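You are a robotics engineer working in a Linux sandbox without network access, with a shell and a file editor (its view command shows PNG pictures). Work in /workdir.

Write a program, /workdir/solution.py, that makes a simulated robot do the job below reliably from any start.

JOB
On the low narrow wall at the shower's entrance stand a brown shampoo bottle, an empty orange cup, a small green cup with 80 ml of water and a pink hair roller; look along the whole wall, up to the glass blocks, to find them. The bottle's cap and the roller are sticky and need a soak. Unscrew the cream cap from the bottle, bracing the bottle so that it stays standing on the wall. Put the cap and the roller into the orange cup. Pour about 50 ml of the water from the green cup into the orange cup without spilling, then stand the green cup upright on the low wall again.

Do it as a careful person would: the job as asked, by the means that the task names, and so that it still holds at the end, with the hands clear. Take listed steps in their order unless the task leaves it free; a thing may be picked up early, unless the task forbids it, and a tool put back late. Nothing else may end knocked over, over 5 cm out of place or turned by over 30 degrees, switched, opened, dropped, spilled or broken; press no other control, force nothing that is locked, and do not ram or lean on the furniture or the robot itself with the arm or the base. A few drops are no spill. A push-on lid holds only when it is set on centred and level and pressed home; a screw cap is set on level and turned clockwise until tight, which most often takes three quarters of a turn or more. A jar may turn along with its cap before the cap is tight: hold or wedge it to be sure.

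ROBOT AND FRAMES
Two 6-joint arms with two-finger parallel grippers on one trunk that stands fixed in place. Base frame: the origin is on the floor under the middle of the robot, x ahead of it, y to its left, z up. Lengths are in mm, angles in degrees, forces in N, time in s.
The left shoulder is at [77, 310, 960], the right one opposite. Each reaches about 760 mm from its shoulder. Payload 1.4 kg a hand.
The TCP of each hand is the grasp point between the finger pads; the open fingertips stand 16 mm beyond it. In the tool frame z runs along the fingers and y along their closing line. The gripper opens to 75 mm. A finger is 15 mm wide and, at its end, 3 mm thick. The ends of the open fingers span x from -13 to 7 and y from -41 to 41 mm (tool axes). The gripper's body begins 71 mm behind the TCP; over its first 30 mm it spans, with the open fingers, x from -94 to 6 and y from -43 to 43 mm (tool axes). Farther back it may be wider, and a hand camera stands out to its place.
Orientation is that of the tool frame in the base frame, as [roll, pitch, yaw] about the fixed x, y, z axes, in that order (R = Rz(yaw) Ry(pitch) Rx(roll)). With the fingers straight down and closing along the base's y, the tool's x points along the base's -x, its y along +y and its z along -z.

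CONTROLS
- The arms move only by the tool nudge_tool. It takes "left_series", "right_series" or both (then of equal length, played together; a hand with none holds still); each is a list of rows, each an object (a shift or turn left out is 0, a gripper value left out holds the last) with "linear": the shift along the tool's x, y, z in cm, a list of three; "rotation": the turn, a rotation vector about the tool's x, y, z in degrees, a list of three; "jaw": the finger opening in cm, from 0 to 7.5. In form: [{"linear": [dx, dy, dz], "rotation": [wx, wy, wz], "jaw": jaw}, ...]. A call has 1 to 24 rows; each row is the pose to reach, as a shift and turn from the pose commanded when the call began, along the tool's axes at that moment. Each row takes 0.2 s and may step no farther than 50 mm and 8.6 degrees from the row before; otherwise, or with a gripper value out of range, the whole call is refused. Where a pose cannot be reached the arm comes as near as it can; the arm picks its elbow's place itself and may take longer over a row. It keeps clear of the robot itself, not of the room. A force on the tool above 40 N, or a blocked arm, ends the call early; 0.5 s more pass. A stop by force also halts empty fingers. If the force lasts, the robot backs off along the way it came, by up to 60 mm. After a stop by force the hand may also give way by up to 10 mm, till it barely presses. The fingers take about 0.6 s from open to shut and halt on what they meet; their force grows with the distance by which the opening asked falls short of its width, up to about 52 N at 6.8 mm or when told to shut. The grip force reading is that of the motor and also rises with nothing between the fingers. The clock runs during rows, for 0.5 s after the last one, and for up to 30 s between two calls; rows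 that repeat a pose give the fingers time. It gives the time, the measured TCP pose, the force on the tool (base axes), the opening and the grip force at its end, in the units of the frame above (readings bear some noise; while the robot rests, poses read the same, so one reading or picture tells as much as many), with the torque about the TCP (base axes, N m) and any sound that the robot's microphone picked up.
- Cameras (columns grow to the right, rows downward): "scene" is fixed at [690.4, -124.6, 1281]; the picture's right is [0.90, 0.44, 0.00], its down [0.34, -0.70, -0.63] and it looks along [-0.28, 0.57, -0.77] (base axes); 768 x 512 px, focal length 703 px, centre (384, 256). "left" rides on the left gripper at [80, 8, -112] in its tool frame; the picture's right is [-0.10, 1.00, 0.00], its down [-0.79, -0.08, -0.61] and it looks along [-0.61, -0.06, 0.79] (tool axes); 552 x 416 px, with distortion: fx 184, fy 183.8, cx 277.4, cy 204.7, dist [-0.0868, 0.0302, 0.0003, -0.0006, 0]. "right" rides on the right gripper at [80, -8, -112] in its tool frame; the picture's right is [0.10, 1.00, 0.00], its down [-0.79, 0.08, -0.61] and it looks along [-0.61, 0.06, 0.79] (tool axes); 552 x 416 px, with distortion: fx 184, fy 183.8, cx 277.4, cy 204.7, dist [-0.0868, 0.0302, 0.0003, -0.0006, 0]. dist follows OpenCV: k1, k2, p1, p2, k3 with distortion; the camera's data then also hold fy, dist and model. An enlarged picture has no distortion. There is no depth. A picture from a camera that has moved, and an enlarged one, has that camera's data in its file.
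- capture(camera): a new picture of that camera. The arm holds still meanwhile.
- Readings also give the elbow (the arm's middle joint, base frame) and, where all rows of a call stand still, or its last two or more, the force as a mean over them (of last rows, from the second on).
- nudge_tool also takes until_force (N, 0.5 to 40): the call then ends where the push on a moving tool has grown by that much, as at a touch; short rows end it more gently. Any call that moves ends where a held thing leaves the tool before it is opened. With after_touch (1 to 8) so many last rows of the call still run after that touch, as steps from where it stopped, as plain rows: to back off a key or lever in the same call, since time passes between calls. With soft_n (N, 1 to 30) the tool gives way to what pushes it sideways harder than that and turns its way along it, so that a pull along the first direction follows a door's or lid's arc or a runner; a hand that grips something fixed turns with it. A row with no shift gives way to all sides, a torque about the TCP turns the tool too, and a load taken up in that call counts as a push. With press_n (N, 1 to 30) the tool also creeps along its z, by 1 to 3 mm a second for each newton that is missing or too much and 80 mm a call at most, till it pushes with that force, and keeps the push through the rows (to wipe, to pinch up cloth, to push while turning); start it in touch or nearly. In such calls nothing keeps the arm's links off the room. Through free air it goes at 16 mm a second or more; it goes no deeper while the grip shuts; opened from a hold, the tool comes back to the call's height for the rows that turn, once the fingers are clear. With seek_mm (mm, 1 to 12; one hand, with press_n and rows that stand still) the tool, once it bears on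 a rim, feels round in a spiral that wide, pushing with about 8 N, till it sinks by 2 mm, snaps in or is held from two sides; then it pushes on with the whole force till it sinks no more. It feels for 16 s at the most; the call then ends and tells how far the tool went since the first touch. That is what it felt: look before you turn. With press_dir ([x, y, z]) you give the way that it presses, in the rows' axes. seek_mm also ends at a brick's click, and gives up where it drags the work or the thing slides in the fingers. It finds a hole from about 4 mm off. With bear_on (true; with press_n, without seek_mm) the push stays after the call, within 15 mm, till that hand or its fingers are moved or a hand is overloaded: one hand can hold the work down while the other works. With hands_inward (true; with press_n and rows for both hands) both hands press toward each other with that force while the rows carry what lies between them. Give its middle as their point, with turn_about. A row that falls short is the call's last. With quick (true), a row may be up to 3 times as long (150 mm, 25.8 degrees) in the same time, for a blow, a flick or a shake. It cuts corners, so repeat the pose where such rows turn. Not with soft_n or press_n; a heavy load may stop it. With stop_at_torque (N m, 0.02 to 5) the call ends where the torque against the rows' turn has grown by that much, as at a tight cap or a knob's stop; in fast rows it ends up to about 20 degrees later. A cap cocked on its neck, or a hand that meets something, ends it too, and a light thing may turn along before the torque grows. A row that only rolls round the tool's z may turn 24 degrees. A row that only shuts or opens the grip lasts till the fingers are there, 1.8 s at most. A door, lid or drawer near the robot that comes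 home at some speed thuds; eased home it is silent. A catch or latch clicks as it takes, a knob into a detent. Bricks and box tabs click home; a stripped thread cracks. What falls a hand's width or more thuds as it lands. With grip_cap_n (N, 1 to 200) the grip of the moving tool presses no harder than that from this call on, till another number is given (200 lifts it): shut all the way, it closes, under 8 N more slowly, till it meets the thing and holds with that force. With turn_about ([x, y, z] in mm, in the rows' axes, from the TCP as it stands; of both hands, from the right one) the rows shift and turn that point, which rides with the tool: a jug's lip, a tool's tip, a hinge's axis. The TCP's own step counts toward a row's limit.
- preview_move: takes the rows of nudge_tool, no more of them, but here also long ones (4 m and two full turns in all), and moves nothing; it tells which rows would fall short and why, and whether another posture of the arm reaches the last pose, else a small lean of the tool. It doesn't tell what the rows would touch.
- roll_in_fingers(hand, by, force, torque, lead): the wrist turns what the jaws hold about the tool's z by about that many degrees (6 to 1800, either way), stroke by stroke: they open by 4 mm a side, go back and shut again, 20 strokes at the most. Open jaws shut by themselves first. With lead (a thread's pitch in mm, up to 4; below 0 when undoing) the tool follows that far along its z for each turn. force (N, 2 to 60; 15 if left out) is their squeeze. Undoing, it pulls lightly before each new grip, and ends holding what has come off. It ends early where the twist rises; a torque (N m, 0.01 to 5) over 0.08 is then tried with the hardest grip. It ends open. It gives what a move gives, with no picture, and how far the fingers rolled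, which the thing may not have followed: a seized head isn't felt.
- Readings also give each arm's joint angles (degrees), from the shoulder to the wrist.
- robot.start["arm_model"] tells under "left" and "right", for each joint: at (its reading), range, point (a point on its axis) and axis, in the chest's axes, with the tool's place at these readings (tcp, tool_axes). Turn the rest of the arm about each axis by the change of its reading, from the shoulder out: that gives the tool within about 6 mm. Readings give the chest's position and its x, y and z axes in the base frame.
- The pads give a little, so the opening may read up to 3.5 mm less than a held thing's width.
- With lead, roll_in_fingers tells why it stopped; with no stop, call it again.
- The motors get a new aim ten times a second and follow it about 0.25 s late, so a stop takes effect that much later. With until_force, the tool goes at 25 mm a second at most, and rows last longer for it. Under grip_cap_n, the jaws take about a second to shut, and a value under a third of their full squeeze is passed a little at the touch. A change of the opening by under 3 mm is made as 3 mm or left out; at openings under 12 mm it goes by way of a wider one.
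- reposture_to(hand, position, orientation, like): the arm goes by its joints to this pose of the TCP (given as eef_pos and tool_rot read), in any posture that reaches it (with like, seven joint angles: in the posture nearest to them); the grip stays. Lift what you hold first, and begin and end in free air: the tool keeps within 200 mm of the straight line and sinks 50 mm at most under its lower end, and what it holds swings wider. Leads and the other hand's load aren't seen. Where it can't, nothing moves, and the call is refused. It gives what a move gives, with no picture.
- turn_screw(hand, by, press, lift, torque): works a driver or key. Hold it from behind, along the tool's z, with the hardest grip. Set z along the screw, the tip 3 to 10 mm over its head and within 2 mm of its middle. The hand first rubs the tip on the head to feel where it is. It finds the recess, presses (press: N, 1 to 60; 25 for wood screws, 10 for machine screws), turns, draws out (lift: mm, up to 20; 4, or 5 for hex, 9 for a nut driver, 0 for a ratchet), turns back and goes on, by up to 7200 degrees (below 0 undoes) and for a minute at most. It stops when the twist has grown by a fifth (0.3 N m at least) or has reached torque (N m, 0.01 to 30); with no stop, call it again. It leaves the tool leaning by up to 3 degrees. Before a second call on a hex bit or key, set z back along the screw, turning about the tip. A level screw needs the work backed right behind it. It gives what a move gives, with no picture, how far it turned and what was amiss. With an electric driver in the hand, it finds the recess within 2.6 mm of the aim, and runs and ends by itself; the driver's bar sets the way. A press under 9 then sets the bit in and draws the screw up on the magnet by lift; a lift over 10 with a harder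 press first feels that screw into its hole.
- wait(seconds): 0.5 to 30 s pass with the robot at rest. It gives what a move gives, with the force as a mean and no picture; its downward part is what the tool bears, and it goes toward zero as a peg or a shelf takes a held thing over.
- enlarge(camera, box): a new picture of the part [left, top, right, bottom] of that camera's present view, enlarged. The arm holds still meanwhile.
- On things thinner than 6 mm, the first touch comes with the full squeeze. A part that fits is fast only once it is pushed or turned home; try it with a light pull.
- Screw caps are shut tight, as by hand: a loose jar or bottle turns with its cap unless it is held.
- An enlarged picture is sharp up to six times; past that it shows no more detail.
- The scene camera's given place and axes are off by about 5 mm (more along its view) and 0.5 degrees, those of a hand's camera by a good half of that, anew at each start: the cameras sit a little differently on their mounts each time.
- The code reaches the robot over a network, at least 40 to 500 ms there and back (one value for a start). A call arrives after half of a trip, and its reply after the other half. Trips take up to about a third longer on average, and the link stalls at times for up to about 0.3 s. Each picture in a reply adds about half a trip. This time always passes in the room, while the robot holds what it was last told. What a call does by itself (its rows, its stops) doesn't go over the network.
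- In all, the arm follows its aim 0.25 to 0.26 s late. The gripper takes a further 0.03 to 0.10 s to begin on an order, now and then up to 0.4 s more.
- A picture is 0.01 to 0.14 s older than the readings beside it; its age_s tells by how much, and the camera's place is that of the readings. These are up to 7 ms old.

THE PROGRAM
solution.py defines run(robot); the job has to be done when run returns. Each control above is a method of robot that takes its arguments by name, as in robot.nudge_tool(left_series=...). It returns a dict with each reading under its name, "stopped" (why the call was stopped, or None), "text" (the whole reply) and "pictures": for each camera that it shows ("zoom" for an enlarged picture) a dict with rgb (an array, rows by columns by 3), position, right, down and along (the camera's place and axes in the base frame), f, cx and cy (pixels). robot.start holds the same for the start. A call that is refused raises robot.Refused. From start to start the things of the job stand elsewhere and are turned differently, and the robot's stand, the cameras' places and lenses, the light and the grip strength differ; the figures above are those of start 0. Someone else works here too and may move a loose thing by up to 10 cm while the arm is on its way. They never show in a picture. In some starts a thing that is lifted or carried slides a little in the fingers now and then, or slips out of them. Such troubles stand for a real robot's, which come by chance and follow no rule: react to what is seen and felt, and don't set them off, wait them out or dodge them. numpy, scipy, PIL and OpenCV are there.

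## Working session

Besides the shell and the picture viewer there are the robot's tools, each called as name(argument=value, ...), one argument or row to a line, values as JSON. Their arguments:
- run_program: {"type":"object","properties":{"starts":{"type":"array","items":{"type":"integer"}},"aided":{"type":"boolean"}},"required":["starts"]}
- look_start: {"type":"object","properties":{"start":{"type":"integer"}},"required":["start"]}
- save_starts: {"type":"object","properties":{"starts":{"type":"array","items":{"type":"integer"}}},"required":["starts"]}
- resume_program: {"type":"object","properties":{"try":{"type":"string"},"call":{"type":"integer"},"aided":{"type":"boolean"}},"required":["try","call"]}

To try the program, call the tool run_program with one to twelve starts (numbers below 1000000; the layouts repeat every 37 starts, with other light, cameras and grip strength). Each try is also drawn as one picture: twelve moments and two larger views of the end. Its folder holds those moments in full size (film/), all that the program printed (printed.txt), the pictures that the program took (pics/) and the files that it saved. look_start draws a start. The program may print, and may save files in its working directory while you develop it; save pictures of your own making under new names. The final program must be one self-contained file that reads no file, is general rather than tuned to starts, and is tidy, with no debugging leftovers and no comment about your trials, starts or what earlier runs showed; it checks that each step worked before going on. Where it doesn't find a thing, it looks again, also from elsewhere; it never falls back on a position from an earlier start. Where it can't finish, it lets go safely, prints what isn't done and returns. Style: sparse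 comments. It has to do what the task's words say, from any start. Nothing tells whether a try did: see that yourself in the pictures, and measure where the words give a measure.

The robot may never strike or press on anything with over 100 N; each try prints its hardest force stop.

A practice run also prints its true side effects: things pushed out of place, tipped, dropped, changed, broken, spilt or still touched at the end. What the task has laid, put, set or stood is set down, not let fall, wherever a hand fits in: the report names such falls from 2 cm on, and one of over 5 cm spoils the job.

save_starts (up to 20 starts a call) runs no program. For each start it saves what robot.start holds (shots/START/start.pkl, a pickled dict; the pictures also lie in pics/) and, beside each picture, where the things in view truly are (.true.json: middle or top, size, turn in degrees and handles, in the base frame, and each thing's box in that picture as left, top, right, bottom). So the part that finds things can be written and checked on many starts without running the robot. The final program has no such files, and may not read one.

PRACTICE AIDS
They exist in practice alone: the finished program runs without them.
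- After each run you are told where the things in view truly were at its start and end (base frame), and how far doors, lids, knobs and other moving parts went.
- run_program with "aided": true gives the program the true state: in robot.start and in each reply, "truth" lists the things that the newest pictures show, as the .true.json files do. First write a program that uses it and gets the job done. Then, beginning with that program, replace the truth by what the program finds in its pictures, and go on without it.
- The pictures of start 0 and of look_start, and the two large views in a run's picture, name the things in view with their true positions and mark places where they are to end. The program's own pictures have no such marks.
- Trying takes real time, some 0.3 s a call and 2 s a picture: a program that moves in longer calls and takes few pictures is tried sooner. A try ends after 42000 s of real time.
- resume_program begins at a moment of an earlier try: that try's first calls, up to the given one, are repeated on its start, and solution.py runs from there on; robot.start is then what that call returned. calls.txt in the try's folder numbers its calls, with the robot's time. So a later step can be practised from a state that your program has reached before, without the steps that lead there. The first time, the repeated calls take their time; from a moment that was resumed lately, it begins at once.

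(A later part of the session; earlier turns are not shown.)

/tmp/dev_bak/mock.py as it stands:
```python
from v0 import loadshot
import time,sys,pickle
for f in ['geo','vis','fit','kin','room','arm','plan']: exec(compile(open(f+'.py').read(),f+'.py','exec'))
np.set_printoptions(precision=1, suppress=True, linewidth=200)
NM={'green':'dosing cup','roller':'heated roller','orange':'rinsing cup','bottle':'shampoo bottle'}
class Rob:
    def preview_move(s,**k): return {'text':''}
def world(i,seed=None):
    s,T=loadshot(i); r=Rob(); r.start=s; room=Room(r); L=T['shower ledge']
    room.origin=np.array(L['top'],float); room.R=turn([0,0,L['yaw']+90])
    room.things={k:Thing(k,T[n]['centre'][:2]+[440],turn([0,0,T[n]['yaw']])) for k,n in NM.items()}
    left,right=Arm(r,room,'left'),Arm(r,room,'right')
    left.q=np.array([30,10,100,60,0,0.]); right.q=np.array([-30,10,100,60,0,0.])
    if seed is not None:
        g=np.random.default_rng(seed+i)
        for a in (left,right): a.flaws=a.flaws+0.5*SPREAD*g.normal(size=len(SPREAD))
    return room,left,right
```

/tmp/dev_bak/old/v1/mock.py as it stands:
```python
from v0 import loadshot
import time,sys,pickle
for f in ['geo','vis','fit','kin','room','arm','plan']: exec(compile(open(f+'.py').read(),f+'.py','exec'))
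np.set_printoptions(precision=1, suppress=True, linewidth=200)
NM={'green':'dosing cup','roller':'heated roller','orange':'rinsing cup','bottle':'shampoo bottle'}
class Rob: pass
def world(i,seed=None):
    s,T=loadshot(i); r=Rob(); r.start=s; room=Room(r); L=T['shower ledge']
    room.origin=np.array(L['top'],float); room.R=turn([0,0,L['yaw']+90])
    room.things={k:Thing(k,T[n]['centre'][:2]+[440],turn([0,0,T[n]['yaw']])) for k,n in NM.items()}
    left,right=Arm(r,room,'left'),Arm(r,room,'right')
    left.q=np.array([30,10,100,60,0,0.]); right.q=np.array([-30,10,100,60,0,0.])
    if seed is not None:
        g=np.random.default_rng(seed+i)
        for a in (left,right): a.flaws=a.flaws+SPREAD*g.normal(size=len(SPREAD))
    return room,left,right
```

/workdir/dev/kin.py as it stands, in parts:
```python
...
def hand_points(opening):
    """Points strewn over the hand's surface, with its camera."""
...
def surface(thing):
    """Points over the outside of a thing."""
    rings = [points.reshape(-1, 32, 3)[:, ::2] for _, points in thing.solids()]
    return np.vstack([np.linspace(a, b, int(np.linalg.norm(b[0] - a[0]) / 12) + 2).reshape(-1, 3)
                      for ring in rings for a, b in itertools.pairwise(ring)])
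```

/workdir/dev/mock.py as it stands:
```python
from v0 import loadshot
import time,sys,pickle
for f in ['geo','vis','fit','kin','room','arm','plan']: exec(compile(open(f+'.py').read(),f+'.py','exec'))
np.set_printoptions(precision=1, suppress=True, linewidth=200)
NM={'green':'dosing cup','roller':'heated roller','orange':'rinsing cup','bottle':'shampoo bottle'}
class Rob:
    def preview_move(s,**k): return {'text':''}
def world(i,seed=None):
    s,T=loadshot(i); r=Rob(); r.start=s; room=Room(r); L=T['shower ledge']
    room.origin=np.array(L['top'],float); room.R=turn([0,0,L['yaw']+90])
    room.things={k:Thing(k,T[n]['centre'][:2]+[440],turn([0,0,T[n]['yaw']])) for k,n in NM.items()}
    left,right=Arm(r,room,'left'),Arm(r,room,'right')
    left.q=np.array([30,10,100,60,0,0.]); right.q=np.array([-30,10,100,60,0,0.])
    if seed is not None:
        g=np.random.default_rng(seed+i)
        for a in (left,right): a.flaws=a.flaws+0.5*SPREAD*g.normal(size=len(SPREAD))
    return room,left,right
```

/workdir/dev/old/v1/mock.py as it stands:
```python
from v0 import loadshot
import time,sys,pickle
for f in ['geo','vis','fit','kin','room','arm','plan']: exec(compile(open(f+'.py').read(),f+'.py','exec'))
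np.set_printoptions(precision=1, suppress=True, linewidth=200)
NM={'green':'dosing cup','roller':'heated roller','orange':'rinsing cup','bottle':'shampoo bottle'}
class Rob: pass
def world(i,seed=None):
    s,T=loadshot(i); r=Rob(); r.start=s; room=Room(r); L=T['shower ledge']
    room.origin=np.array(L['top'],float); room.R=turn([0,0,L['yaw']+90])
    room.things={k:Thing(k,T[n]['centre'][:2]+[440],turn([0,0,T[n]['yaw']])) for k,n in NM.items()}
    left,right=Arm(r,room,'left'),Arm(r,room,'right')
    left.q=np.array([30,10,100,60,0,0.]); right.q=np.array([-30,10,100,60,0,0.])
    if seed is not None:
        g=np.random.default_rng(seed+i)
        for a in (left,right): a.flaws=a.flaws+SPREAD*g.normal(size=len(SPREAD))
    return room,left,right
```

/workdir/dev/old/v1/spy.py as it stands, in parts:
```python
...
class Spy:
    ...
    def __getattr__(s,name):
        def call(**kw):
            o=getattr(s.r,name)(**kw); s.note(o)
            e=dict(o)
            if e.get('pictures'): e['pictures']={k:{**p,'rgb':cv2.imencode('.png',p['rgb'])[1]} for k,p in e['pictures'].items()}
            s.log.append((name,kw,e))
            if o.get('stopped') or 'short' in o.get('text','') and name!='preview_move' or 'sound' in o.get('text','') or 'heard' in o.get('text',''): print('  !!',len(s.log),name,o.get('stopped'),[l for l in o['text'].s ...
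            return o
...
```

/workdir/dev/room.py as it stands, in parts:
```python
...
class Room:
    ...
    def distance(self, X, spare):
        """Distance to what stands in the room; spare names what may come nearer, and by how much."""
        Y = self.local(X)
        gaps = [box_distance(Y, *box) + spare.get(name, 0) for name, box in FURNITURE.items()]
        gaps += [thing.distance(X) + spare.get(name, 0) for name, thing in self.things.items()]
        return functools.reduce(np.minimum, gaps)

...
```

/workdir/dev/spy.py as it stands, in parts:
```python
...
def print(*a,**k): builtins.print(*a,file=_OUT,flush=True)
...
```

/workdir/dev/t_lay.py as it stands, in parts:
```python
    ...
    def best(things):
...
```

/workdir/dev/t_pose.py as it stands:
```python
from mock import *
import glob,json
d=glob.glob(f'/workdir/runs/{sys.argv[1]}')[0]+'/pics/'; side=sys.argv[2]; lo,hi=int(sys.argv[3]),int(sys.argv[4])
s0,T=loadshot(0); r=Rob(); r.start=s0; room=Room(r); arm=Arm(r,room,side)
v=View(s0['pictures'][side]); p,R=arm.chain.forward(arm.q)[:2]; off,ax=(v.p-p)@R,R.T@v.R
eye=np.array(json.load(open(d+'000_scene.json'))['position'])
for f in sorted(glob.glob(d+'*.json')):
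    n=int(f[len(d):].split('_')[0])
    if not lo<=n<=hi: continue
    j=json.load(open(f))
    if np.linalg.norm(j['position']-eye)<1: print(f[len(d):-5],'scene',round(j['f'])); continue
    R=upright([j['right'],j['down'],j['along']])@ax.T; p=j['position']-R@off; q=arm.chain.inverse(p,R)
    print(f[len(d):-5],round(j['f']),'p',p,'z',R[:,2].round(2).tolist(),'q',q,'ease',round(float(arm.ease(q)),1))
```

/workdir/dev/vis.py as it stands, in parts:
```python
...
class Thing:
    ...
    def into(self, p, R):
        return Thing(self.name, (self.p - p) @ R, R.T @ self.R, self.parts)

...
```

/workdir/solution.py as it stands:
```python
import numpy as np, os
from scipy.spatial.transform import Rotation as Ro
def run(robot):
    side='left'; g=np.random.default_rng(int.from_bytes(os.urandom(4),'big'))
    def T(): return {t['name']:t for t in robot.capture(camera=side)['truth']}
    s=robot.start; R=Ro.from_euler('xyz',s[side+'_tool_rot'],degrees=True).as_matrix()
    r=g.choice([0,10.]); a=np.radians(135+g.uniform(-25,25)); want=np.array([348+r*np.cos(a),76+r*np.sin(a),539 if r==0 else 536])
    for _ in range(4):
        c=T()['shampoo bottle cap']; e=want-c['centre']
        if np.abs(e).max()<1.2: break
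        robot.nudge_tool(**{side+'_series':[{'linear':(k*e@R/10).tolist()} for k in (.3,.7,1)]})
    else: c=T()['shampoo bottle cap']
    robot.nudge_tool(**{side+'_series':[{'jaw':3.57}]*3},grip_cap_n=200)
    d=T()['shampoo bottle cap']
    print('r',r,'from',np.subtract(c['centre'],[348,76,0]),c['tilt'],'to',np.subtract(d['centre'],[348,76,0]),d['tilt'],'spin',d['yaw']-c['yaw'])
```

```bash
cd /workdir/dev; cat > t_fall.py <<'E'
from mock import *
cup=Thing('orange',[0,0,0]); heights=np.arange(130,50,-1.)
for grip in 17.4,24:
  for opening,margin in (36,2.5),(34,2.5),(34,1.5),(34,.5):
    out=[]
    for pitch in 80,90,100,110,120:
        R=aim(0,pitch); held=surface(Thing('cap',[0,0,-grip]).into(np.zeros(3),R)); hp=hand_points(opening); best=[]
        for aside in np.arange(-12,13,1.5):
            gap=lambda P:cup.distance(heights[:,None,None]*UP+[aside,0,0]+P@R.T).min(1)
            k=max(np.argmin(np.r_[(gap(hp)>margin)&(gap(held)>2.5),False])-1,0); best.append((heights[k]-grip-5,abs(aside),aside))
        out.append(f'{pitch}: {min(best)[0]:.0f}@{min(best)[2]:.0f} (0:{[b for b in best if b[1]==0][0][0]:.0f})')
    print(grip,opening,margin,' '.join(out))
E
python3 t_fall.py; cd ../runs/061_start265; grep -c . calls.txt; cd ../../dev; python3 t_pose.py 061_start265 left 300 640 | awk '$2==173 && 1' | cut -c1-110 | head -90
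```

```text
17.4 36 2.5 80: 67@-6 (0:74) 90: 71@-6 (0:76) 100: 75@-8 (0:80) 110: 80@-4 (0:83) 120: 84@-3 (0:86)
17.4 34 2.5 80: 66@-6 (0:73) 90: 67@-9 (0:76) 100: 74@-9 (0:80) 110: 80@-3 (0:83) 120: 84@-2 (0:85)
17.4 34 1.5 80: 61@-8 (0:72) 90: 65@-8 (0:75) 100: 70@-9 (0:79) 110: 76@-8 (0:81) 120: 82@-6 (0:83)
17.4 34 0.5 80: 60@-6 (0:68) 90: 64@-6 (0:74) 100: 69@-8 (0:74) 110: 75@-6 (0:78) 120: 80@-6 (0:82)
24 36 2.5 80: 60@-6 (0:67) 90: 64@-6 (0:69) 100: 68@-8 (0:73) 110: 73@-4 (0:76) 120: 77@-3 (0:79)
24 34 2.5 80: 59@-6 (0:66) 90: 60@-9 (0:69) 100: 67@-9 (0:73) 110: 73@-3 (0:76) 120: 77@-2 (0:78)
24 34 1.5 80: 54@-8 (0:65) 90: 58@-8 (0:68) 100: 63@-9 (0:72) 110: 69@-8 (0:74) 120: 75@-6 (0:76)
24 34 0.5 80: 53@-6 (0:61) 90: 57@-6 (0:67) 100: 62@-8 (0:67) 110: 68@-6 (0:71) 120: 73@-6 (0:75)
850
302_zoom 173 p [352.1 238.9 614.3] z [-0.13, -0.15, -0.98] q [ -1.2  64.1 107.   16.1  -8.7 -43.5] ease 45.4
330_zoom 173 p [325.9 187.6 678.6] z [0.22, 0.68, -0.7] q [ -40.    51.   118.8   30.7   41.5 -128.5] ease -10
340_zoom 173 p [323.7 189.2 618.8] z [0.22, 0.68, -0.7] q [ -39.9   63.4  114.4   22.9   41.3 -128.8] ease -10
343_zoom 173 p [330.5 203.3 589.9] z [0.27, 0.8, -0.54] q [ -42.1   76.3  102.    33.3   50.5 -137.9] ease -19
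346_zoom 173 p [338.6 224.3 579.1] z [0.3, 0.87, -0.39] q [ -41.7   85.6   91.8   45.2   58.2 -147. ] ease -29
359_zoom 173 p [367.1 248.  662.2] z [-0.11, -0.15, -0.98] q [  0.4  55.8 107.4  23.4  -8.7 -41.6] ease 49.5
364_zoom 173 p [360.9 242.5 666.8] z [-0.12, -0.15, -0.98] q [ -0.5  54.6 109.1  23.2  -8.9 -41.8] ease 50.1
368_zoom 173 p [357.1 241.  639.1] z [-0.12, -0.16, -0.98] q [ -0.7  59.7 108.   19.5  -9.1 -42.4] ease 47.7
375_zoom 173 p [354.3 237.3 613.5] z [-0.12, -0.15, -0.98] q [ -1.5  64.2 106.8  15.7  -8.7 -43.1] ease 45.3
407_zoom 173 p [328.3 187.  680.2] z [0.19, 0.68, -0.7] q [ -39.5   51.6  116.7   33.9   40.7 -131.1] ease -13
412_zoom 173 p [325.5 186.  616.6] z [0.19, 0.68, -0.71] q [ -39.7   64.4  111.9   25.9   40.1 -131.5] ease -1
416_zoom 173 p [335.4 204.5 593.8] z [0.24, 0.81, -0.53] q [ -41.3   76.7   99.2   38.    50.1 -140.6] ease -2
419_zoom 173 p [338.3 222.6 579.8] z [0.25, 0.89, -0.38] q [ -41.6   87.    87.8   51.2   56.3 -150.7] ease -3
429_zoom 173 p [363.4 247.  709. ] z [-0.12, -0.15, -0.98] q [  0.2  47.3 109.7  30.2  -8.7 -41.4] ease 53.4
434_zoom 173 p [359.9 240.2 667.3] z [-0.13, -0.15, -0.98] q [ -0.9  54.8 108.5  24.2  -8.9 -42.4] ease 50.0
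436_zoom 173 p [357.1 236.5 637.6] z [-0.13, -0.15, -0.98] q [ -1.5  60.  107.7  19.4  -9.  -42.9] ease 47.5
444_zoom 173 p [356.1 237.1 608.8] z [-0.12, -0.15, -0.98] q [ -1.5  65.3 105.9  15.5  -8.8 -43.2] ease 44.8
471_zoom 173 p [322.4 178.7 672.3] z [0.24, 0.7, -0.67] q [ -42.7   54.3  115.5   34.3   42.6 -132.5] ease -14
478_zoom 173 p [322.5 181.4 612.2] z [0.24, 0.71, -0.67] q [ -42.5   66.8  109.9   27.7   43.  -132.7] ease -1
481_zoom 173 p [330.6 196.2 586.4] z [0.28, 0.82, -0.5] q [ -44.1   79.4   97.    39.4   51.6 -141.9] ease -23
486_zoom 173 p [334.2 221.9 574.6] z [0.3, 0.89, -0.34] q [ -43.5   89.9   86.1   53.1   58.8 -152.9] ease -34
497_zoom 173 p [366.9 244.3 707.8] z [-0.14, -0.13, -0.98] q [ -1.7  49.  106.2  32.6  -7.8 -33.4] ease 52.7
503_zoom 173 p [364.6 241.3 665.2] z [-0.14, -0.13, -0.98] q [ -2.3  56.3 105.   26.6  -7.6 -34.2] ease 49.3
506_zoom 173 p [358.1 237.2 637.5] z [-0.15, -0.13, -0.98] q [ -2.9  61.1 104.5  22.6  -7.9 -34.7] ease 47.0
509_zoom 173 p [353.4 234.3 612. ] z [-0.15, -0.12, -0.98] q [ -3.6  65.5 103.5  19.   -7.7 -35. ] ease 44.7
541_zoom 173 p [325.9 186.8 670.8] z [0.23, 0.7, -0.67] q [ -41.2   54.2  116.3   32.6   43.2 -131.1] ease -13
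546_zoom 173 p [322.9 190.  609. ] z [0.23, 0.71, -0.67] q [ -41.1   66.8  111.6   24.8   43.3 -131.3] ease -1
549_zoom 173 p [334.1 207.8 586.5] z [0.28, 0.82, -0.49] q [ -42.2   79.4   98.1   37.8   52.9 -141. ] ease -2
551_zoom 173 p [337.2 226.7 573.8] z [0.3, 0.89, -0.34] q [ -42.4   89.9   86.2   52.3   59.3 -152. ] ease -34
562_zoom 173 p [366.9 248.4 662.8] z [-0.11, -0.15, -0.98] q [  0.4  55.7 107.6  23.3  -8.6 -41.3] ease 49.6
569_zoom 173 p [360.3 241.  668.5] z [-0.12, -0.16, -0.98] q [ -0.7  54.3 109.1  23.6  -9.1 -42.5] ease 50.3
572_zoom 173 p [354.9 237.5 641.4] z [-0.13, -0.16, -0.98] q [ -1.3  59.2 108.3  19.9  -9.1 -42.8] ease 47.9
576_zoom 173 p [352.3 234.8 616.5] z [-0.13, -0.15, -0.98] q [ -1.8  63.7 107.2  16.1  -9.1 -43.3] ease 45.6
585_zoom 173 p [349.8 234.9 615.4] z [-0.13, -0.15, -0.98] q [ -1.8  63.9 107.4  16.2  -8.9 -43.9] ease 45.5
596_zoom 173 p [373.1 227.4 739.5] z [0.11, -0.26, -0.96] q [  2.5  32.4 133.2   8.7 -15.6 -99. ] ease 19.0
608_zoom 173 p [360.9  76.6 575.2] z [-0.07, -0.21, -0.98] q [-24.4  72.4 102.1   3.9 -12.7 -96.5] ease 21.5
611_zoom 173 p [358.2  84.  579.9] z [-0.06, -0.21, -0.98] q [-23.5  71.1 104.2   3.2 -12.7 -95.5] ease 22.5
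617_zoom 173 p [354.3  82.7 560.9] z [-0.07, -0.21, -0.98] q [-23.9  74.9 101.9   2.  -12.7 -95.5] ease 22.5
628_zoom 173 p [390.9 143.3 618.5] z [-0.08, -0.19, -0.98] q [-13.4  65.5 100.7  15.9 -11.9 -75.5] ease 42.5
636_zoom 173 p [333.  207.4 658.2] z [0.19, 0.42, -0.89] q [-41.4  57.5 120.6  10.3  26.2  70.8] ease 37.8
```

```bash
cd /workdir/runs; for d in 05[6-9]_*; do echo == $d; cat $d/printed.txt | head -5; grep -n -A8 "def stream_offset" $d/solution.py | head -12; tail -3 $d/calls.txt; done; for f in ../dev/e1[0-9].py ../dev/e2[0-9].py; do echo "-- $f: $(grep -c . $f) $(grep -i -m1 -E 'pour|tilt' $f | cut -c1-140)"; done; sed -n 70,120p ../dev/spy.py; awk '$1>=425 && $1<=475 {printf "%s:%s:%s ", $1,$2,$4}' 061_start295/calls.txt | sed 's/nudge_tool/n/g; s/enlarge/E/g; s/preview_move/pv/g'
```

```text
== 056_start88
27.75 70.0 [33.8 40.8 47.8 54.8 62.8 66.  68.  70.  72.  74.  76.  70.  63.  56.  49.  42.  35.  28.  27.8] [359.   96.6 440. ]
344 613.1 s nudge_tool
345 614.9 s wait
346 615.2 s enlarge
== 057_start88
27.75 70.0 [33.8 40.8 47.8 54.8 62.8 66.  68.  70.  72.  74.  76.  70.  63.  56.  49.  42.  35.  28.  27.8] [337.3  82.6 440. ]
362 632.8 s nudge_tool
363 634.6 s wait
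364 634.9 s enlarge
== 058_start88
27.75 70.0 [33.8 40.8 47.8 54.8 62.8 66.  68.  70.  72.  74.  76.  70.  63.  56.  49.  42.  35.  28.  27.8] [358.8  96.3 440. ]
340 608.4 s nudge_tool
341 610.2 s wait
342 610.5 s enlarge
== 059_start88
27.75 70.0 [33.8 40.8 47.8 54.8 62.8 66.  68.  70.  72.  74.  76.  70.  63.  56.  49.  42.  35.  28.  27.8] [358.7  96.2 440. ]
342 611.3 s nudge_tool
343 613.2 s wait
344 613.5 s enlarge
-- ../dev/e10.py: 30     def poses(tilts):
-- ../dev/e11.py: 13     C=[]; tilts=np.linspace(0,102,22)
-- ../dev/e12.py: 17     g=room.things['green']; grip=GRIPS['green']; tilts=np.linspace(0,92,20); C=[]
-- ../dev/e13.py: 23     home=np.array([470,-300,680.]); C=[]; tilts=np.linspace(0,88,20)
-- ../dev/e14.py: 21 
-- ../dev/e15.py: 12         tilts=np.linspace(0,95,20); RR=Rotation.from_rotvec(tilts[:, None] * np.cross(UP, aim(hd,0)[:,2]), degrees=True).as_matrix()@turn(ya
-- ../dev/e16.py: 39 
-- ../dev/e17.py: 23 
-- ../dev/e18.py: 19     first,last=tilt_to_keep(job.full)-11,tilt_to_keep(job.full-PORTION)
-- ../dev/e19.py: 7 
-- ../dev/e20.py: 17     print(job.attempt(job.pour),job.attempt(job.tidy),job.attempt(job.leave))
-- ../dev/e21.py: 12 
-- ../dev/e22.py: 33     first, last = tilt_to_keep(62.1) - 11, tilt_to_keep(12.1)
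def checkpoint(job):
    with supposing(job.room.eye,maps={},rgb=None,hsv=None,raw=None,near=None), supposing(job.room,sighted={}): _P(open(f'ck{BASE+len(SPY.log)}.pkl','wb')).dump(job)
BASE=0
def restore(run,call):
    global BASE
    BASE=call; SPY.log+=[]; return _U(open(f'/workdir/runs/{run}/ck{call}.pkl','rb')).load()
def _ck(name):
    f=getattr(Job,name)
    def g(self,*a,**k):
        o=f(self,*a,**k); checkpoint(self); print(f'CK {BASE+len(SPY.log)} after {name}'); return o
    setattr(Job,name,g)
for _n in 'start','pick','set_down','put_in','open_bottle','brace': _ck(_n)
425:601.6:E 426:604.4:n 427:606.1:n 428:609.3:n 429:609.6:pv 430:613.0:n 431:613.1:E 432:613.4:E 433:614.0:pv 434:617.7:n 435:621.5:n 436:621.8:E 437:622.1:E 438:626.8:n 439:627.0:pv 440:630.5:n 441:634.2:n 442:634.3:E 443:634.6:E 444:635.1:pv 445:638.7:n 446:638.7:E 447:640.1:n 448:641.1:n 449:642.1:n 450:643.1:n 451:643.1:E 452:645.5:n 453:646.5:n 454:647.4:n 455:647.5:E 456:649.6:n 457:649.7:E 458:651.3:n 459:652.3:n 460:653.3:n 461:655.4:n 462:657.3:n 463:658.3:n 464:658.3:E 465:658.9:pv 466:663.4:n 467:668.0:n 468:668.1:E 469:668.4:E 470:674.1:n 471:674.1:E 472:674.4:E 473:676.0:n 474:677.0:n 475:678.0:n 
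```

```bash
cd /workdir/dev && ls && wc -l geo.py vis.py fit.py kin.py room.py arm.py plan.py job.py && cat mk.sh && ./mk.sh && wc -l ../solution.py && ls ../runs | tail -8
```

```text
arm.py
base.py
e1.py
e10.py
e11.py
e12.py
e13.py
e14.py
e15.py
e16.py
e17.py
e18.py
e19.py
e2.py
e20.py
e21.py
e22.py
e3.py
e4.py
e5.py
e6.py
e7.py
e8.py
e9.py
ed.py
exp.txt
fit.py
flex.pkl
geo.py
job.py
kin.py
mk.sh
mock.py
old
ovl.py
pic.py
plan.py
pours.py
replay.py
room.py
rp.py
self3.pkl
self5.pkl
shapefit.py
sheet.py
spy.py
t1.py
t10.py
t11.py
t12.py
t2.py
t3.py
t33.py
t4.py
t5.py
t6.py
t7.py
t8.py
t9.py
t_108.py
t_222.py
t_260.py
t_276.py
t_282.py
t_all.py
t_arms.py
t_ax.py
t_br.py
t_ck.py
t_cups.py
t_dbg.py
t_edge.py
t_elb.py
t_ext.py
t_fall.py
t_find.py
t_flex.py
t_flex2.py
t_fric.py
t_hand.py
t_held.py
t_held2.py
t_hi.py
t_hs.py
t_k.py
t_lay.py
t_miss.py
t_mock1.py
t_pose.py
t_press.py
t_reach.py
t_reach2.py
t_rect.py
t_rel.py
t_rim.py
t_self.py
t_self2.py
t_self3.py
t_self4.py
t_tip.py
t_tip2.py
t_top.py
t_veto.py
t_wall.py
t_wall2.py
t_wall3.py
t_wall4.py
t_wall5.py
t_wall6.py
t_wall7.py
t_wall8.py
t_wall9.py
t_water.py
t_water2.py
t_wh.py
t_ws.py
v0.py
vis.py
x1.py
    81 geo.py
   227 vis.py
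   187 fit.py
   134 kin.py
    99 room.py
   443 arm.py
   411 plan.py
   500 job.py
  2082 total
#!/bin/bash
cd /workdir/dev
python3 - geo.py vis.py fit.py kin.py room.py arm.py plan.py job.py "$@" <<'P'
import sys
open('../solution.py','w').write('\n\n\n'.join(open(f).read().strip('\n') for f in sys.argv[1:])+'\n')
P
python3 -m py_compile ../solution.py
2096 ../solution.py
061_start278
061_start282
061_start287
061_start290
061_start295
062_start260
063_start260
064_start260
```

```bash
cd /workdir/dev && cat job.py | head -420
```

```text
PULL, THREAD = 4.0, 3.0
PORTION = 50.0


class Job:
    def __init__(self, robot):
        self.robot, self.room = robot, Room(robot)
        self.arms = self.left, self.right = [Arm(robot, self.room, side) for side in ("left", "right")]
        self.homes, self.full, self.upset, self.missed = {}, None, False, set()

    def other(self, arm):
        return self.right if arm is self.left else self.left

    def highest_first(self):
        return sorted(self.arms, key=lambda arm: -arm.place()[0][2])

    def park(self, arm, beside=None):
        """Take an arm away from the wall, the scene camera's sight of it, and the other arm at the angles beside."""
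        def gaps(q):
            with supposing(self.other(arm), q=self.other(arm).q if beside is None else beside):
                return arm.clearance(q, thin=4)

        if arm.parked and (beside is None or gaps(arm.q) > 30):
            return
        outward = 1 if arm is self.left else -1
        swing, reach, height, pitch, roll = grid(
            np.arange(-50, 41, 15), (170, 220, 270), (880, 950, 1020), (90, 60), (-60, 0, 60)).T
        p = np.c_[arm.chain.base[:2] + reach[:, None] * aim(outward * swing, 0)[:, :2, 2], height]
        goals = arm.solve(p, aim(outward * swing, pitch, roll))
        good = (arm.ease(goals) > 5) & (self.room.local(p)[:, 0] < WALL_END - 60)
        goals, swing = goals[good], swing[good]
        X, radii = arm.cloud(goals, thin=6)
        wall = self.room.spot(*grid(np.arange(-250, 250, 30), [0], (0, 100, 190)).T)
        sight = cKDTree(np.linspace(wall, self.room.eye.p, 30).reshape(-1, 3)).query(X)[0] - radii
        work = box_distance(self.room.local(X), (-330, -110, 0), (WALL_END, 110, 420)) - radii
        gap = np.minimum(arm.clearance(goals, thin=4), gaps(goals))
        arm.travel(goals, 3 * np.minimum(gap, 55) + np.minimum(sight.min(1), 60) + np.minimum(work.min(1), 80)
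                   + np.minimum(swing, 0) - np.abs(goals - arm.q).sum(1) / 20)
        arm.parked = True

    def park_both(self):
        for arm in self.highest_first():
            self.park(arm)

    def view_from_above(self, arm, u, unlike=()):
        """Bring the hand's camera over that part of the wall, in a posture unlike the given ones."""
        self.park(self.other(arm))
        target = self.room.spot(u, 0, 60)
        along, across, height, heading, pitch, roll = grid(
            (-60, 0, 60), (0, 50), (250, 290), (-40, -20, 0, 20, 40), (50, 70, 90), (-50, 0, 50)).T
        R = aim(bearing(target - arm.chain.base) + heading, pitch, roll)
        p = self.room.spot(u + along, across, height)
        goals = arm.solve(p, R)
        sight = unit(target - p - R @ CAMERA)[:, None] @ R @ [-0.2, 0, 0.98]
        good = (arm.ease(goals) > 6) & (sight[:, 0] > 0.85)
        goals, sight = goals[good], sight[good, 0]
        marks = np.minimum(arm.clearance(goals, thin=4) - 2 * arm.vagueness(), 30) + 100 * sight
        for q in unlike:
            marks += np.minimum(np.abs(goals - q).sum(1), 150) / 8
        arm.travel(goals, marks)

    def peer_into(self, name, slant):
        """Close views into a cup from the hands' cameras, that many degrees off its axis."""
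        heading, pitch, height = grid(HEADINGS, np.array([88, 100, 110]) - slant, (260, 300)).T
        eye = self.room.things[name].p + height[:, None] * (UP - np.tan(np.radians(slant)) * aim(heading, 0)[..., 2])
        R = aim(heading, pitch)
        for arm in sorted(self.arms, key=lambda arm: arm.parked):
            goals = arm.solve(eye - R @ CAMERA, R)
            self.park(self.other(arm))
            goals = goals[arm.ease(goals) > 3]
            gaps = arm.clearance(goals, thin=2) if len(goals) else np.zeros(0)
            if (gaps > 12).any():
                arm.travel(goals[gaps > 12], (np.minimum(gaps, 30) - np.abs(goals - arm.q).sum(1) / 8)[gaps > 12])
                yield arm.closeup(surface(self.room.things[name]))

    def get_bearings(self, arm):
        """Let an arm find out how it sits, by looking at the things from a few postures."""
        places = sorted(map(self.room.along, self.room.things.values()),
                        key=lambda u: np.linalg.norm(self.room.spot(u) - arm.chain.base))
        postures = []
        for u in np.resize(np.minimum(places[:2], 60), 4):
            self.view_from_above(arm, u, postures)
            postures.append(arm.q)
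            arm.calibrate()
            matches = arm.look()[1]
            if len(postures) > 1 and sum(map(sound, matches.values())) > 1:
                return
        raise Trouble(f"the {arm.side} hand's camera does not make out the things")

    def survey(self, names):
        """Look with the scene camera. Where someone has moved a thing, its home moves with it."""
        before, seen, moved = dict(self.room.things), self.room.survey(names), []
        for name in sorted(seen & before.keys()):
            old, new = before[name], self.room.things[name]
            distance = np.linalg.norm(new.p - old.p)
            moved += [name] if distance > 8 else []
            if distance > 20 and name in self.homes:
                self.homes[name] = self.homes[name].moved(self.homes[name].p + new.p - old.p,
                                                          bearing(new.R[:, 0]) - bearing(old.R[:, 0]))
        return seen, moved

    def watch(self):
        seen, moved = self.survey(list(self.room.things))
        if moved:
            raise Trouble(f"moved: {', '.join(moved)}")
        return seen

    def look_at(self, arm, name):
        """Look with a hand's camera. A thing that should show and doesn't has to be found anew first."""
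        match = arm.look()[1][name]
        if not sound(match) and match.total > 40 and name not in self.missed and name not in self.watch():
            self.missed.add(name)
            raise Trouble(f"the {name} does not show where it was")

    def look_for(self, arm, names):
        """Look with a hand's camera, also for things that don't show where they were; returns those that are seen."""
        view, matches = arm.look()
        seen = {name for name, match in matches.items() if sound(match)}
        for name in sorted(set(names) - seen):
            thing = self.room.search(view, name)
            if thing:
                self.room.things[name] = thing
                seen.add(name)
        return seen

    def find(self, names):
        """Make sure where things stand: by the scene camera, and failing that by the hands' cameras."""
        self.park_both()
        missing = set(names) - self.survey(names)[0]
        for u, arm in itertools.product((60, -60, 130, -170), self.arms):
            if missing and not arm.held and np.linalg.norm((self.room.spot(u) - arm.chain.base)[:2]) < 650:
                try:
                    self.view_from_above(arm, u)
                except NoWay:
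                    continue
                missing -= self.look_for(arm, missing)
        if missing:
            raise Trouble(f"not found: {', '.join(missing)}")

    def stand_off(self, arm, p, R, height=205):
        """Angles for waiting over a pose, if may be with the whole hand above the tallest thing."""
        goals = arm.solve(p + np.arange(0, 200, 15)[:, None] * UP, np.tile(R, (14, 1, 1)))
        goals = goals[:max(1, np.argmin(np.r_[arm.ease(goals) > 1, False]))]
        lowest = self.room.local(arm.cloud(goals, thin=4)[0])[..., 2].min(1)
        return goals[np.argmax(np.minimum(lowest, height) + 3 * np.minimum(arm.clearance(goals, thin=2), 25))]

    def reach(self, arm, name, offset, R, opening, steepen=0.0):
        """Bring the open fingers round a thing, with their grasp point at that offset from its foot."""
        planned = self.room.things[name].p
        goal = lambda back: backed(self.room.things[name].p + offset, R, back, steepen)
        arm.jaw(opening)
        arm.travel(self.stand_off(arm, *goal(55)))
        self.watch()
        arm.look()
        arm.travel(arm.solve(*goal(55)), pace=18)
        self.watch()
        for back in 55, 25, 0:
            arm.way_out = opening, 55 - back, steepen
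            arm.line(*goal(back), within=1.5 if back else 1)
            self.look_at(arm, name)
            if np.linalg.norm(self.room.things[name].p - planned) > 9:
                raise Trouble(f"the {name} is not where it was")
        arm.line(*goal(0), within=1)
        arm.empty_droop = arm.droop

    def let_go(self, arm, opening):
        arm.held, arm.load = None, 0.0
        arm.jaw(opening)
        arm.droop = np.zeros(6)

    def withdraw(self, arm):
        """Open the fingers and draw them back the way they came."""
        opening, depth, steepen = arm.way_out
        arm.relax()
        self.let_go(arm, opening)
        path = arm.straight(arm.place(), backed(*arm.place(), depth, steepen))
        path = path[:max(2, np.argmin(np.r_[arm.ease(path) > -2, False]))]
        if not arm.allowed(path):
            self.park(self.other(arm))
        arm.way_out = None
        arm.follow(path, 10)

    def pick(self, name, grasp):
        arm, grip, heading, pitch = grasp
        self.park(self.other(arm), arm.solve(self.room.things[name].p + grip.height * UP, aim(heading, pitch)))
        self.reach(arm, name, grip.height * UP, aim(heading, pitch), grip.opening)
        if abs(arm.jaw(0, grip.force) - grip.width + 1) > 5:
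            raise Trouble(f"the fingers did not close on the {name} as they should")
        arm.held, arm.load, arm.width = self.room.things.pop(name).into(*arm.place()), grip.mass, arm.opening
        arm.held.p[1] = 0
        self.room.sighted.pop(name, None)
        arm.rise(HOVER, pace=3, within=1.5)
        arm.look()

    def put_down(self, arm):
        """Note the held thing as standing on the wall right under where it is."""
        thing = arm.held.out_of(*arm.place())
        self.room.things[thing.name] = Thing(thing.name, np.r_[thing.p[:2], WALL_HEIGHT],
                                             turn(bearing(thing.R[:, 0]) * UP), thing.parts)
        arm.held = None
        return thing.name

    def set_down(self, arm, foot, R):
        """Stand the held thing on the wall from just above, and draw the hand back."""
        try:
            for _ in range(2):
                arm.look()
                arm.line(*arm.upright_at(foot + HOVER * UP, R), pace=8, within=1.5)
            arm.line(*arm.upright_at(foot + 2 * UP, R), pace=3, within=1.5)
            arm.line(*arm.upright_at(foot - 2 * UP, R), pace=3)
        except Landed:
            if not arm.over_wall():
                raise
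        name = self.put_down(arm)
        self.withdraw(arm)
        match = arm.look()[1][name]
        if name not in self.room.survey([name]) and not sound(match):
            raise Trouble(f"the {name} does not show where it was set down")

    def stand(self, arm, near, R):
        """Carry the held thing to a free part of the wall and set it down."""
        marks, feet, turns = plan_stand(arm, near, R, arm.way_out[0])
        k = arm.travel(arm.solve(feet + 20 * UP - turns @ arm.held.p, turns), marks, pace=12)
        self.watch()
        self.set_down(arm, feet[k], turns[k])

    def shift(self, shifts):
        for _, grasp, goal, yaw, lift, turn_at in shifts:
            arm = grasp.arm
            self.pick(goal.name, grasp)
            if lift > HOVER:
                arm.rise(lift - HOVER)
            way = (goal.p - arm.held.out_of(*arm.place()).p) * [1, 1, 0]
            arm.sweep(*shift_poses(arm.place(), way, yaw, turn_at), pace=10)
            self.set_down(arm, goal.p, aim(grasp.heading + yaw, grasp.pitch))

    def put_back(self, name):
        if astray(self.room.things[name], self.homes[name]):
            self.shift(plan_return(self.room, self.homes, name))

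    def brace(self, holder, stance):
        bottle = self.room.things["bottle"]
        p, R = brace_pose(bottle, *stance)
        self.park(self.other(holder), holder.solve(p, R))
        self.reach(holder, "bottle", p - bottle.p, R, 62, STEEPEN)
        if not 30 < holder.jaw(0, 30) < 47:
            raise Trouble("the fingers did not close on the bottle's flat sides")
        order = holder.chain.inverse(*holder.order)
        push = next((force for force in (PRESS, 3.5, 2.5) if holder.ease(order + holder.give(force)) > 2.5), 1.5)
        holder.strain(holder.give(push))

    def comes_away(self, turner, holder):
        """Try the cap with a light pull, and if it yields, with as much again."""
        height = lambda: turner.place()[0][2] - holder.place()[0][2]
        low, pull = height(), turner.give(-PULL)
        free_rise = turner.place(turner.q + pull)[0][2] - turner.place()[0][2]
        for pulls, share in (1, 0.25), (2, 0.8):
            turner.strain(pull)
            if height() - low < share * free_rise:
                turner.strain(-pulls * pull)
                return False
        return True

    def unscrew(self, turner, holder):
        """Turn the cap stroke by stroke till it comes away."""
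        sweep, pitch, first = plan_stroke(turner, self.room.things["bottle"], 0.5)
        if sweep < 20:
            raise Trouble("there is no room to turn the cap")
        self.reach(turner, "bottle", CAP_GRIP * UP, aim(first, pitch), 44)
        for turned in range(sweep, 1100, sweep):
            if abs(turner.jaw(0, 40) - 30) > 4:
                raise Trouble("the fingers did not close on the cap")
            self.room.cap_tight, turner.width = False, turner.opening
            cap = Thing("cap", turner.place()[0] - (CAP_GRIP - CAP_FOOT) * UP).into(*turner.place())
            for part in np.array_split(np.arange(sweep // 5), sweep // 55 + 1):
                turner.sweep(*shift_poses(turner.place(), len(part) * THREAD / 72 * UP, 5 * len(part), (0, 1)), pace=20)
            if self.comes_away(turner, holder) and turner.grips():
                turner.held, self.room.things["bottle"].parts = cap, SHAPES["bottle"][:1]
                return
            self.let_go(turner, 42)
            grasp = lambda: self.room.things["bottle"].p + (CAP_GRIP + THREAD * min(turned / 360, 1)) * UP
            turner.sweep(np.tile(grasp(), (13, 1)), aim(first + np.linspace(sweep, 0, 13), pitch), pace=25)
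            turner.look()
            turner.line(grasp(), aim(first, pitch), within=1.2)
        raise Trouble("the cap does not come off")

    def open_bottle(self):
        for enough in 4, 0.3, 0.3, 0.3:
            shifts, holder, stance = plan_opening(self.room, self.homes, enough)
            if not shifts:
                break
            self.shift(shifts)
        else:
            raise Trouble("the bottle does not come to stand where both hands get at it")
        turner = self.other(holder)
        self.brace(holder, stance)
        self.unscrew(turner, holder)
        turner.travel(self.stand_off(turner, *turner.place(), 270), pace=15)
        turner.look()
        self.withdraw(holder)

    def put_in(self, arm, floor):
        """Lower what the hand holds into the orange cup, as deep as the fingers fit, and let it go."""
        self.park(self.other(arm))
        self.watch()
        cup = self.room.things["orange"]
        plans = plan_dip(arm, floor, (0, -5, 5, -10, 10, -20, 20, -30, 30))
        goals = np.array([arm.solve(p + rise * UP, R) for _, p, R, rise in plans]).reshape(-1, 6)
        marks = np.array([plan[0] for plan in plans]) - np.abs(goals - arm.q).sum(1) / 100
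        _, p, R, rise = plans[arm.travel(goals, marks)]
        self.watch()
        for k in 1, 0.5, 0:
            self.look_at(arm, "orange")
            with contextlib.nullcontext() if k else contextlib.suppress(Landed):
                arm.line(p + self.room.things["orange"].p - cup.p + k * rise * UP, R, pace=8, within=1)
        self.let_go(arm, arm.opening + 6)
        arm.way_out = None
        arm.rise(rise)

    def in_cup(self, name):
        for view in self.peer_into("orange", 0):
            if shows_inside(view, self.room.things["orange"], name):
                if name == "roller":
                    self.room.roller_top = roller_top(view, self.room.things["orange"])
                return True
        return False

    def soak(self, name, floor):
        """Get a thing into the orange cup, onto what lies there up to that height, and see that it is in."""
        arm = next((arm for arm in self.arms if arm.held), None)
        if not arm:
            if name not in self.room.things:
                if self.in_cup(name):
                    return
                self.find([name])
            plan = functools.partial(plan_drop, self.room, name, floor)
            shifts, grasp = plan_access(self.room, self.homes, name, plan)
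            self.shift(shifts)
            self.pick(name, grasp)
            arm = grasp.arm
        self.put_in(arm, floor)
        if not self.in_cup(name):
            raise Trouble(f"the {name} does not show in the orange cup")

    def soak_cap(self):
        if len(self.room.things["bottle"].parts) > 1:
            self.open_bottle()
        self.soak("cap", 2)

    def soak_roller(self):
        self.put_back("bottle")
        self.soak("roller", 33)

    def measure(self):
        """Millilitres in the green cup."""
        self.find(["green", "orange"])
        from_afar = self.room.scene(self.room.eye.frame(surface(self.room.things["green"])))
        for view in itertools.chain([from_afar], self.peer_into("green", 28)):
            known = self.room.things["green"]
            cup, match = refit(view, known, standing(known, 10), self.room.things.values(), (8, 5, 3, 2, 1, 1))
            level = sound(match) and waterline(view, cup)
            if level:
                return water(level)
        raise Trouble("the water in the green cup does not show")

    def tip(self, volume, keep):
        """Pour from the green cup, which holds that volume, all but what it is to keep, and stand it down again."""
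        first, last = tilt_to_keep(volume) - 11, tilt_to_keep(keep)
        shifts, (grasp, heading, way) = plan_access(self.room, self.homes, "green",
                                                    functools.partial(plan_pour, self.room, last))
        self.shift(shifts)
        arm, place = grasp.arm, self.room.things["green"].p
        self.pick("green", grasp)

        def poses(tilts):
            R = arm.upright_at(place, aim(heading, grasp.pitch))[1]
            return pour_poses(arm.held, self.room, R, aim(heading + way, 0)[:, 2], np.array(tilts))

        arm.travel(arm.solve(*poses([0]))[0], pace=12)
        self.watch()
        self.look_at(arm, "orange")
        arm.sweep(*poses(np.linspace(0, first, 12)), pace=10)
        self.watch()
        for _ in range(4):
            self.look_at(arm, "orange")
            p, R = (part[0] for part in poses([first]))
            settled = sound(arm.held_match) and np.linalg.norm(p - arm.place()[0]) < 4
            arm.line(p, R, within=1)
            if settled:
                break
        else:
            raise Trouble("it does not show how the green cup lies in the fingers")
        path = arm.solve(*poses(pour_tilts(first, last)))
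        if not arm.allowed(path):
            raise Trouble("the hand can't tip the green cup far enough")
        arm.send(path)
        arm.sweep(*poses(np.linspace(first, 0, 12)), pace=10)
        arm.look()
        self.stand(arm, place, aim(grasp.heading, grasp.pitch))

    def pour(self):
        for _ in range(3):
            volume = self.measure()
            self.full = self.full or volume
            if self.full - volume > PORTION - 6:
                return
            self.tip(volume, self.full - PORTION)
        raise Trouble("too little water has gone into the orange cup")

    def start(self):
        if self.room.R is None and not self.room.locate_wall():
            for arm in self.arms:
                arm.rise(60)
            raise Trouble("the wall is not in sight")
        self.room.survey(STANDING)
        for arm in self.right, self.left:
            arm.calibrate()
            arm.look()
            self.park(arm)
        self.room.things, self.room.sighted = {}, {}
```

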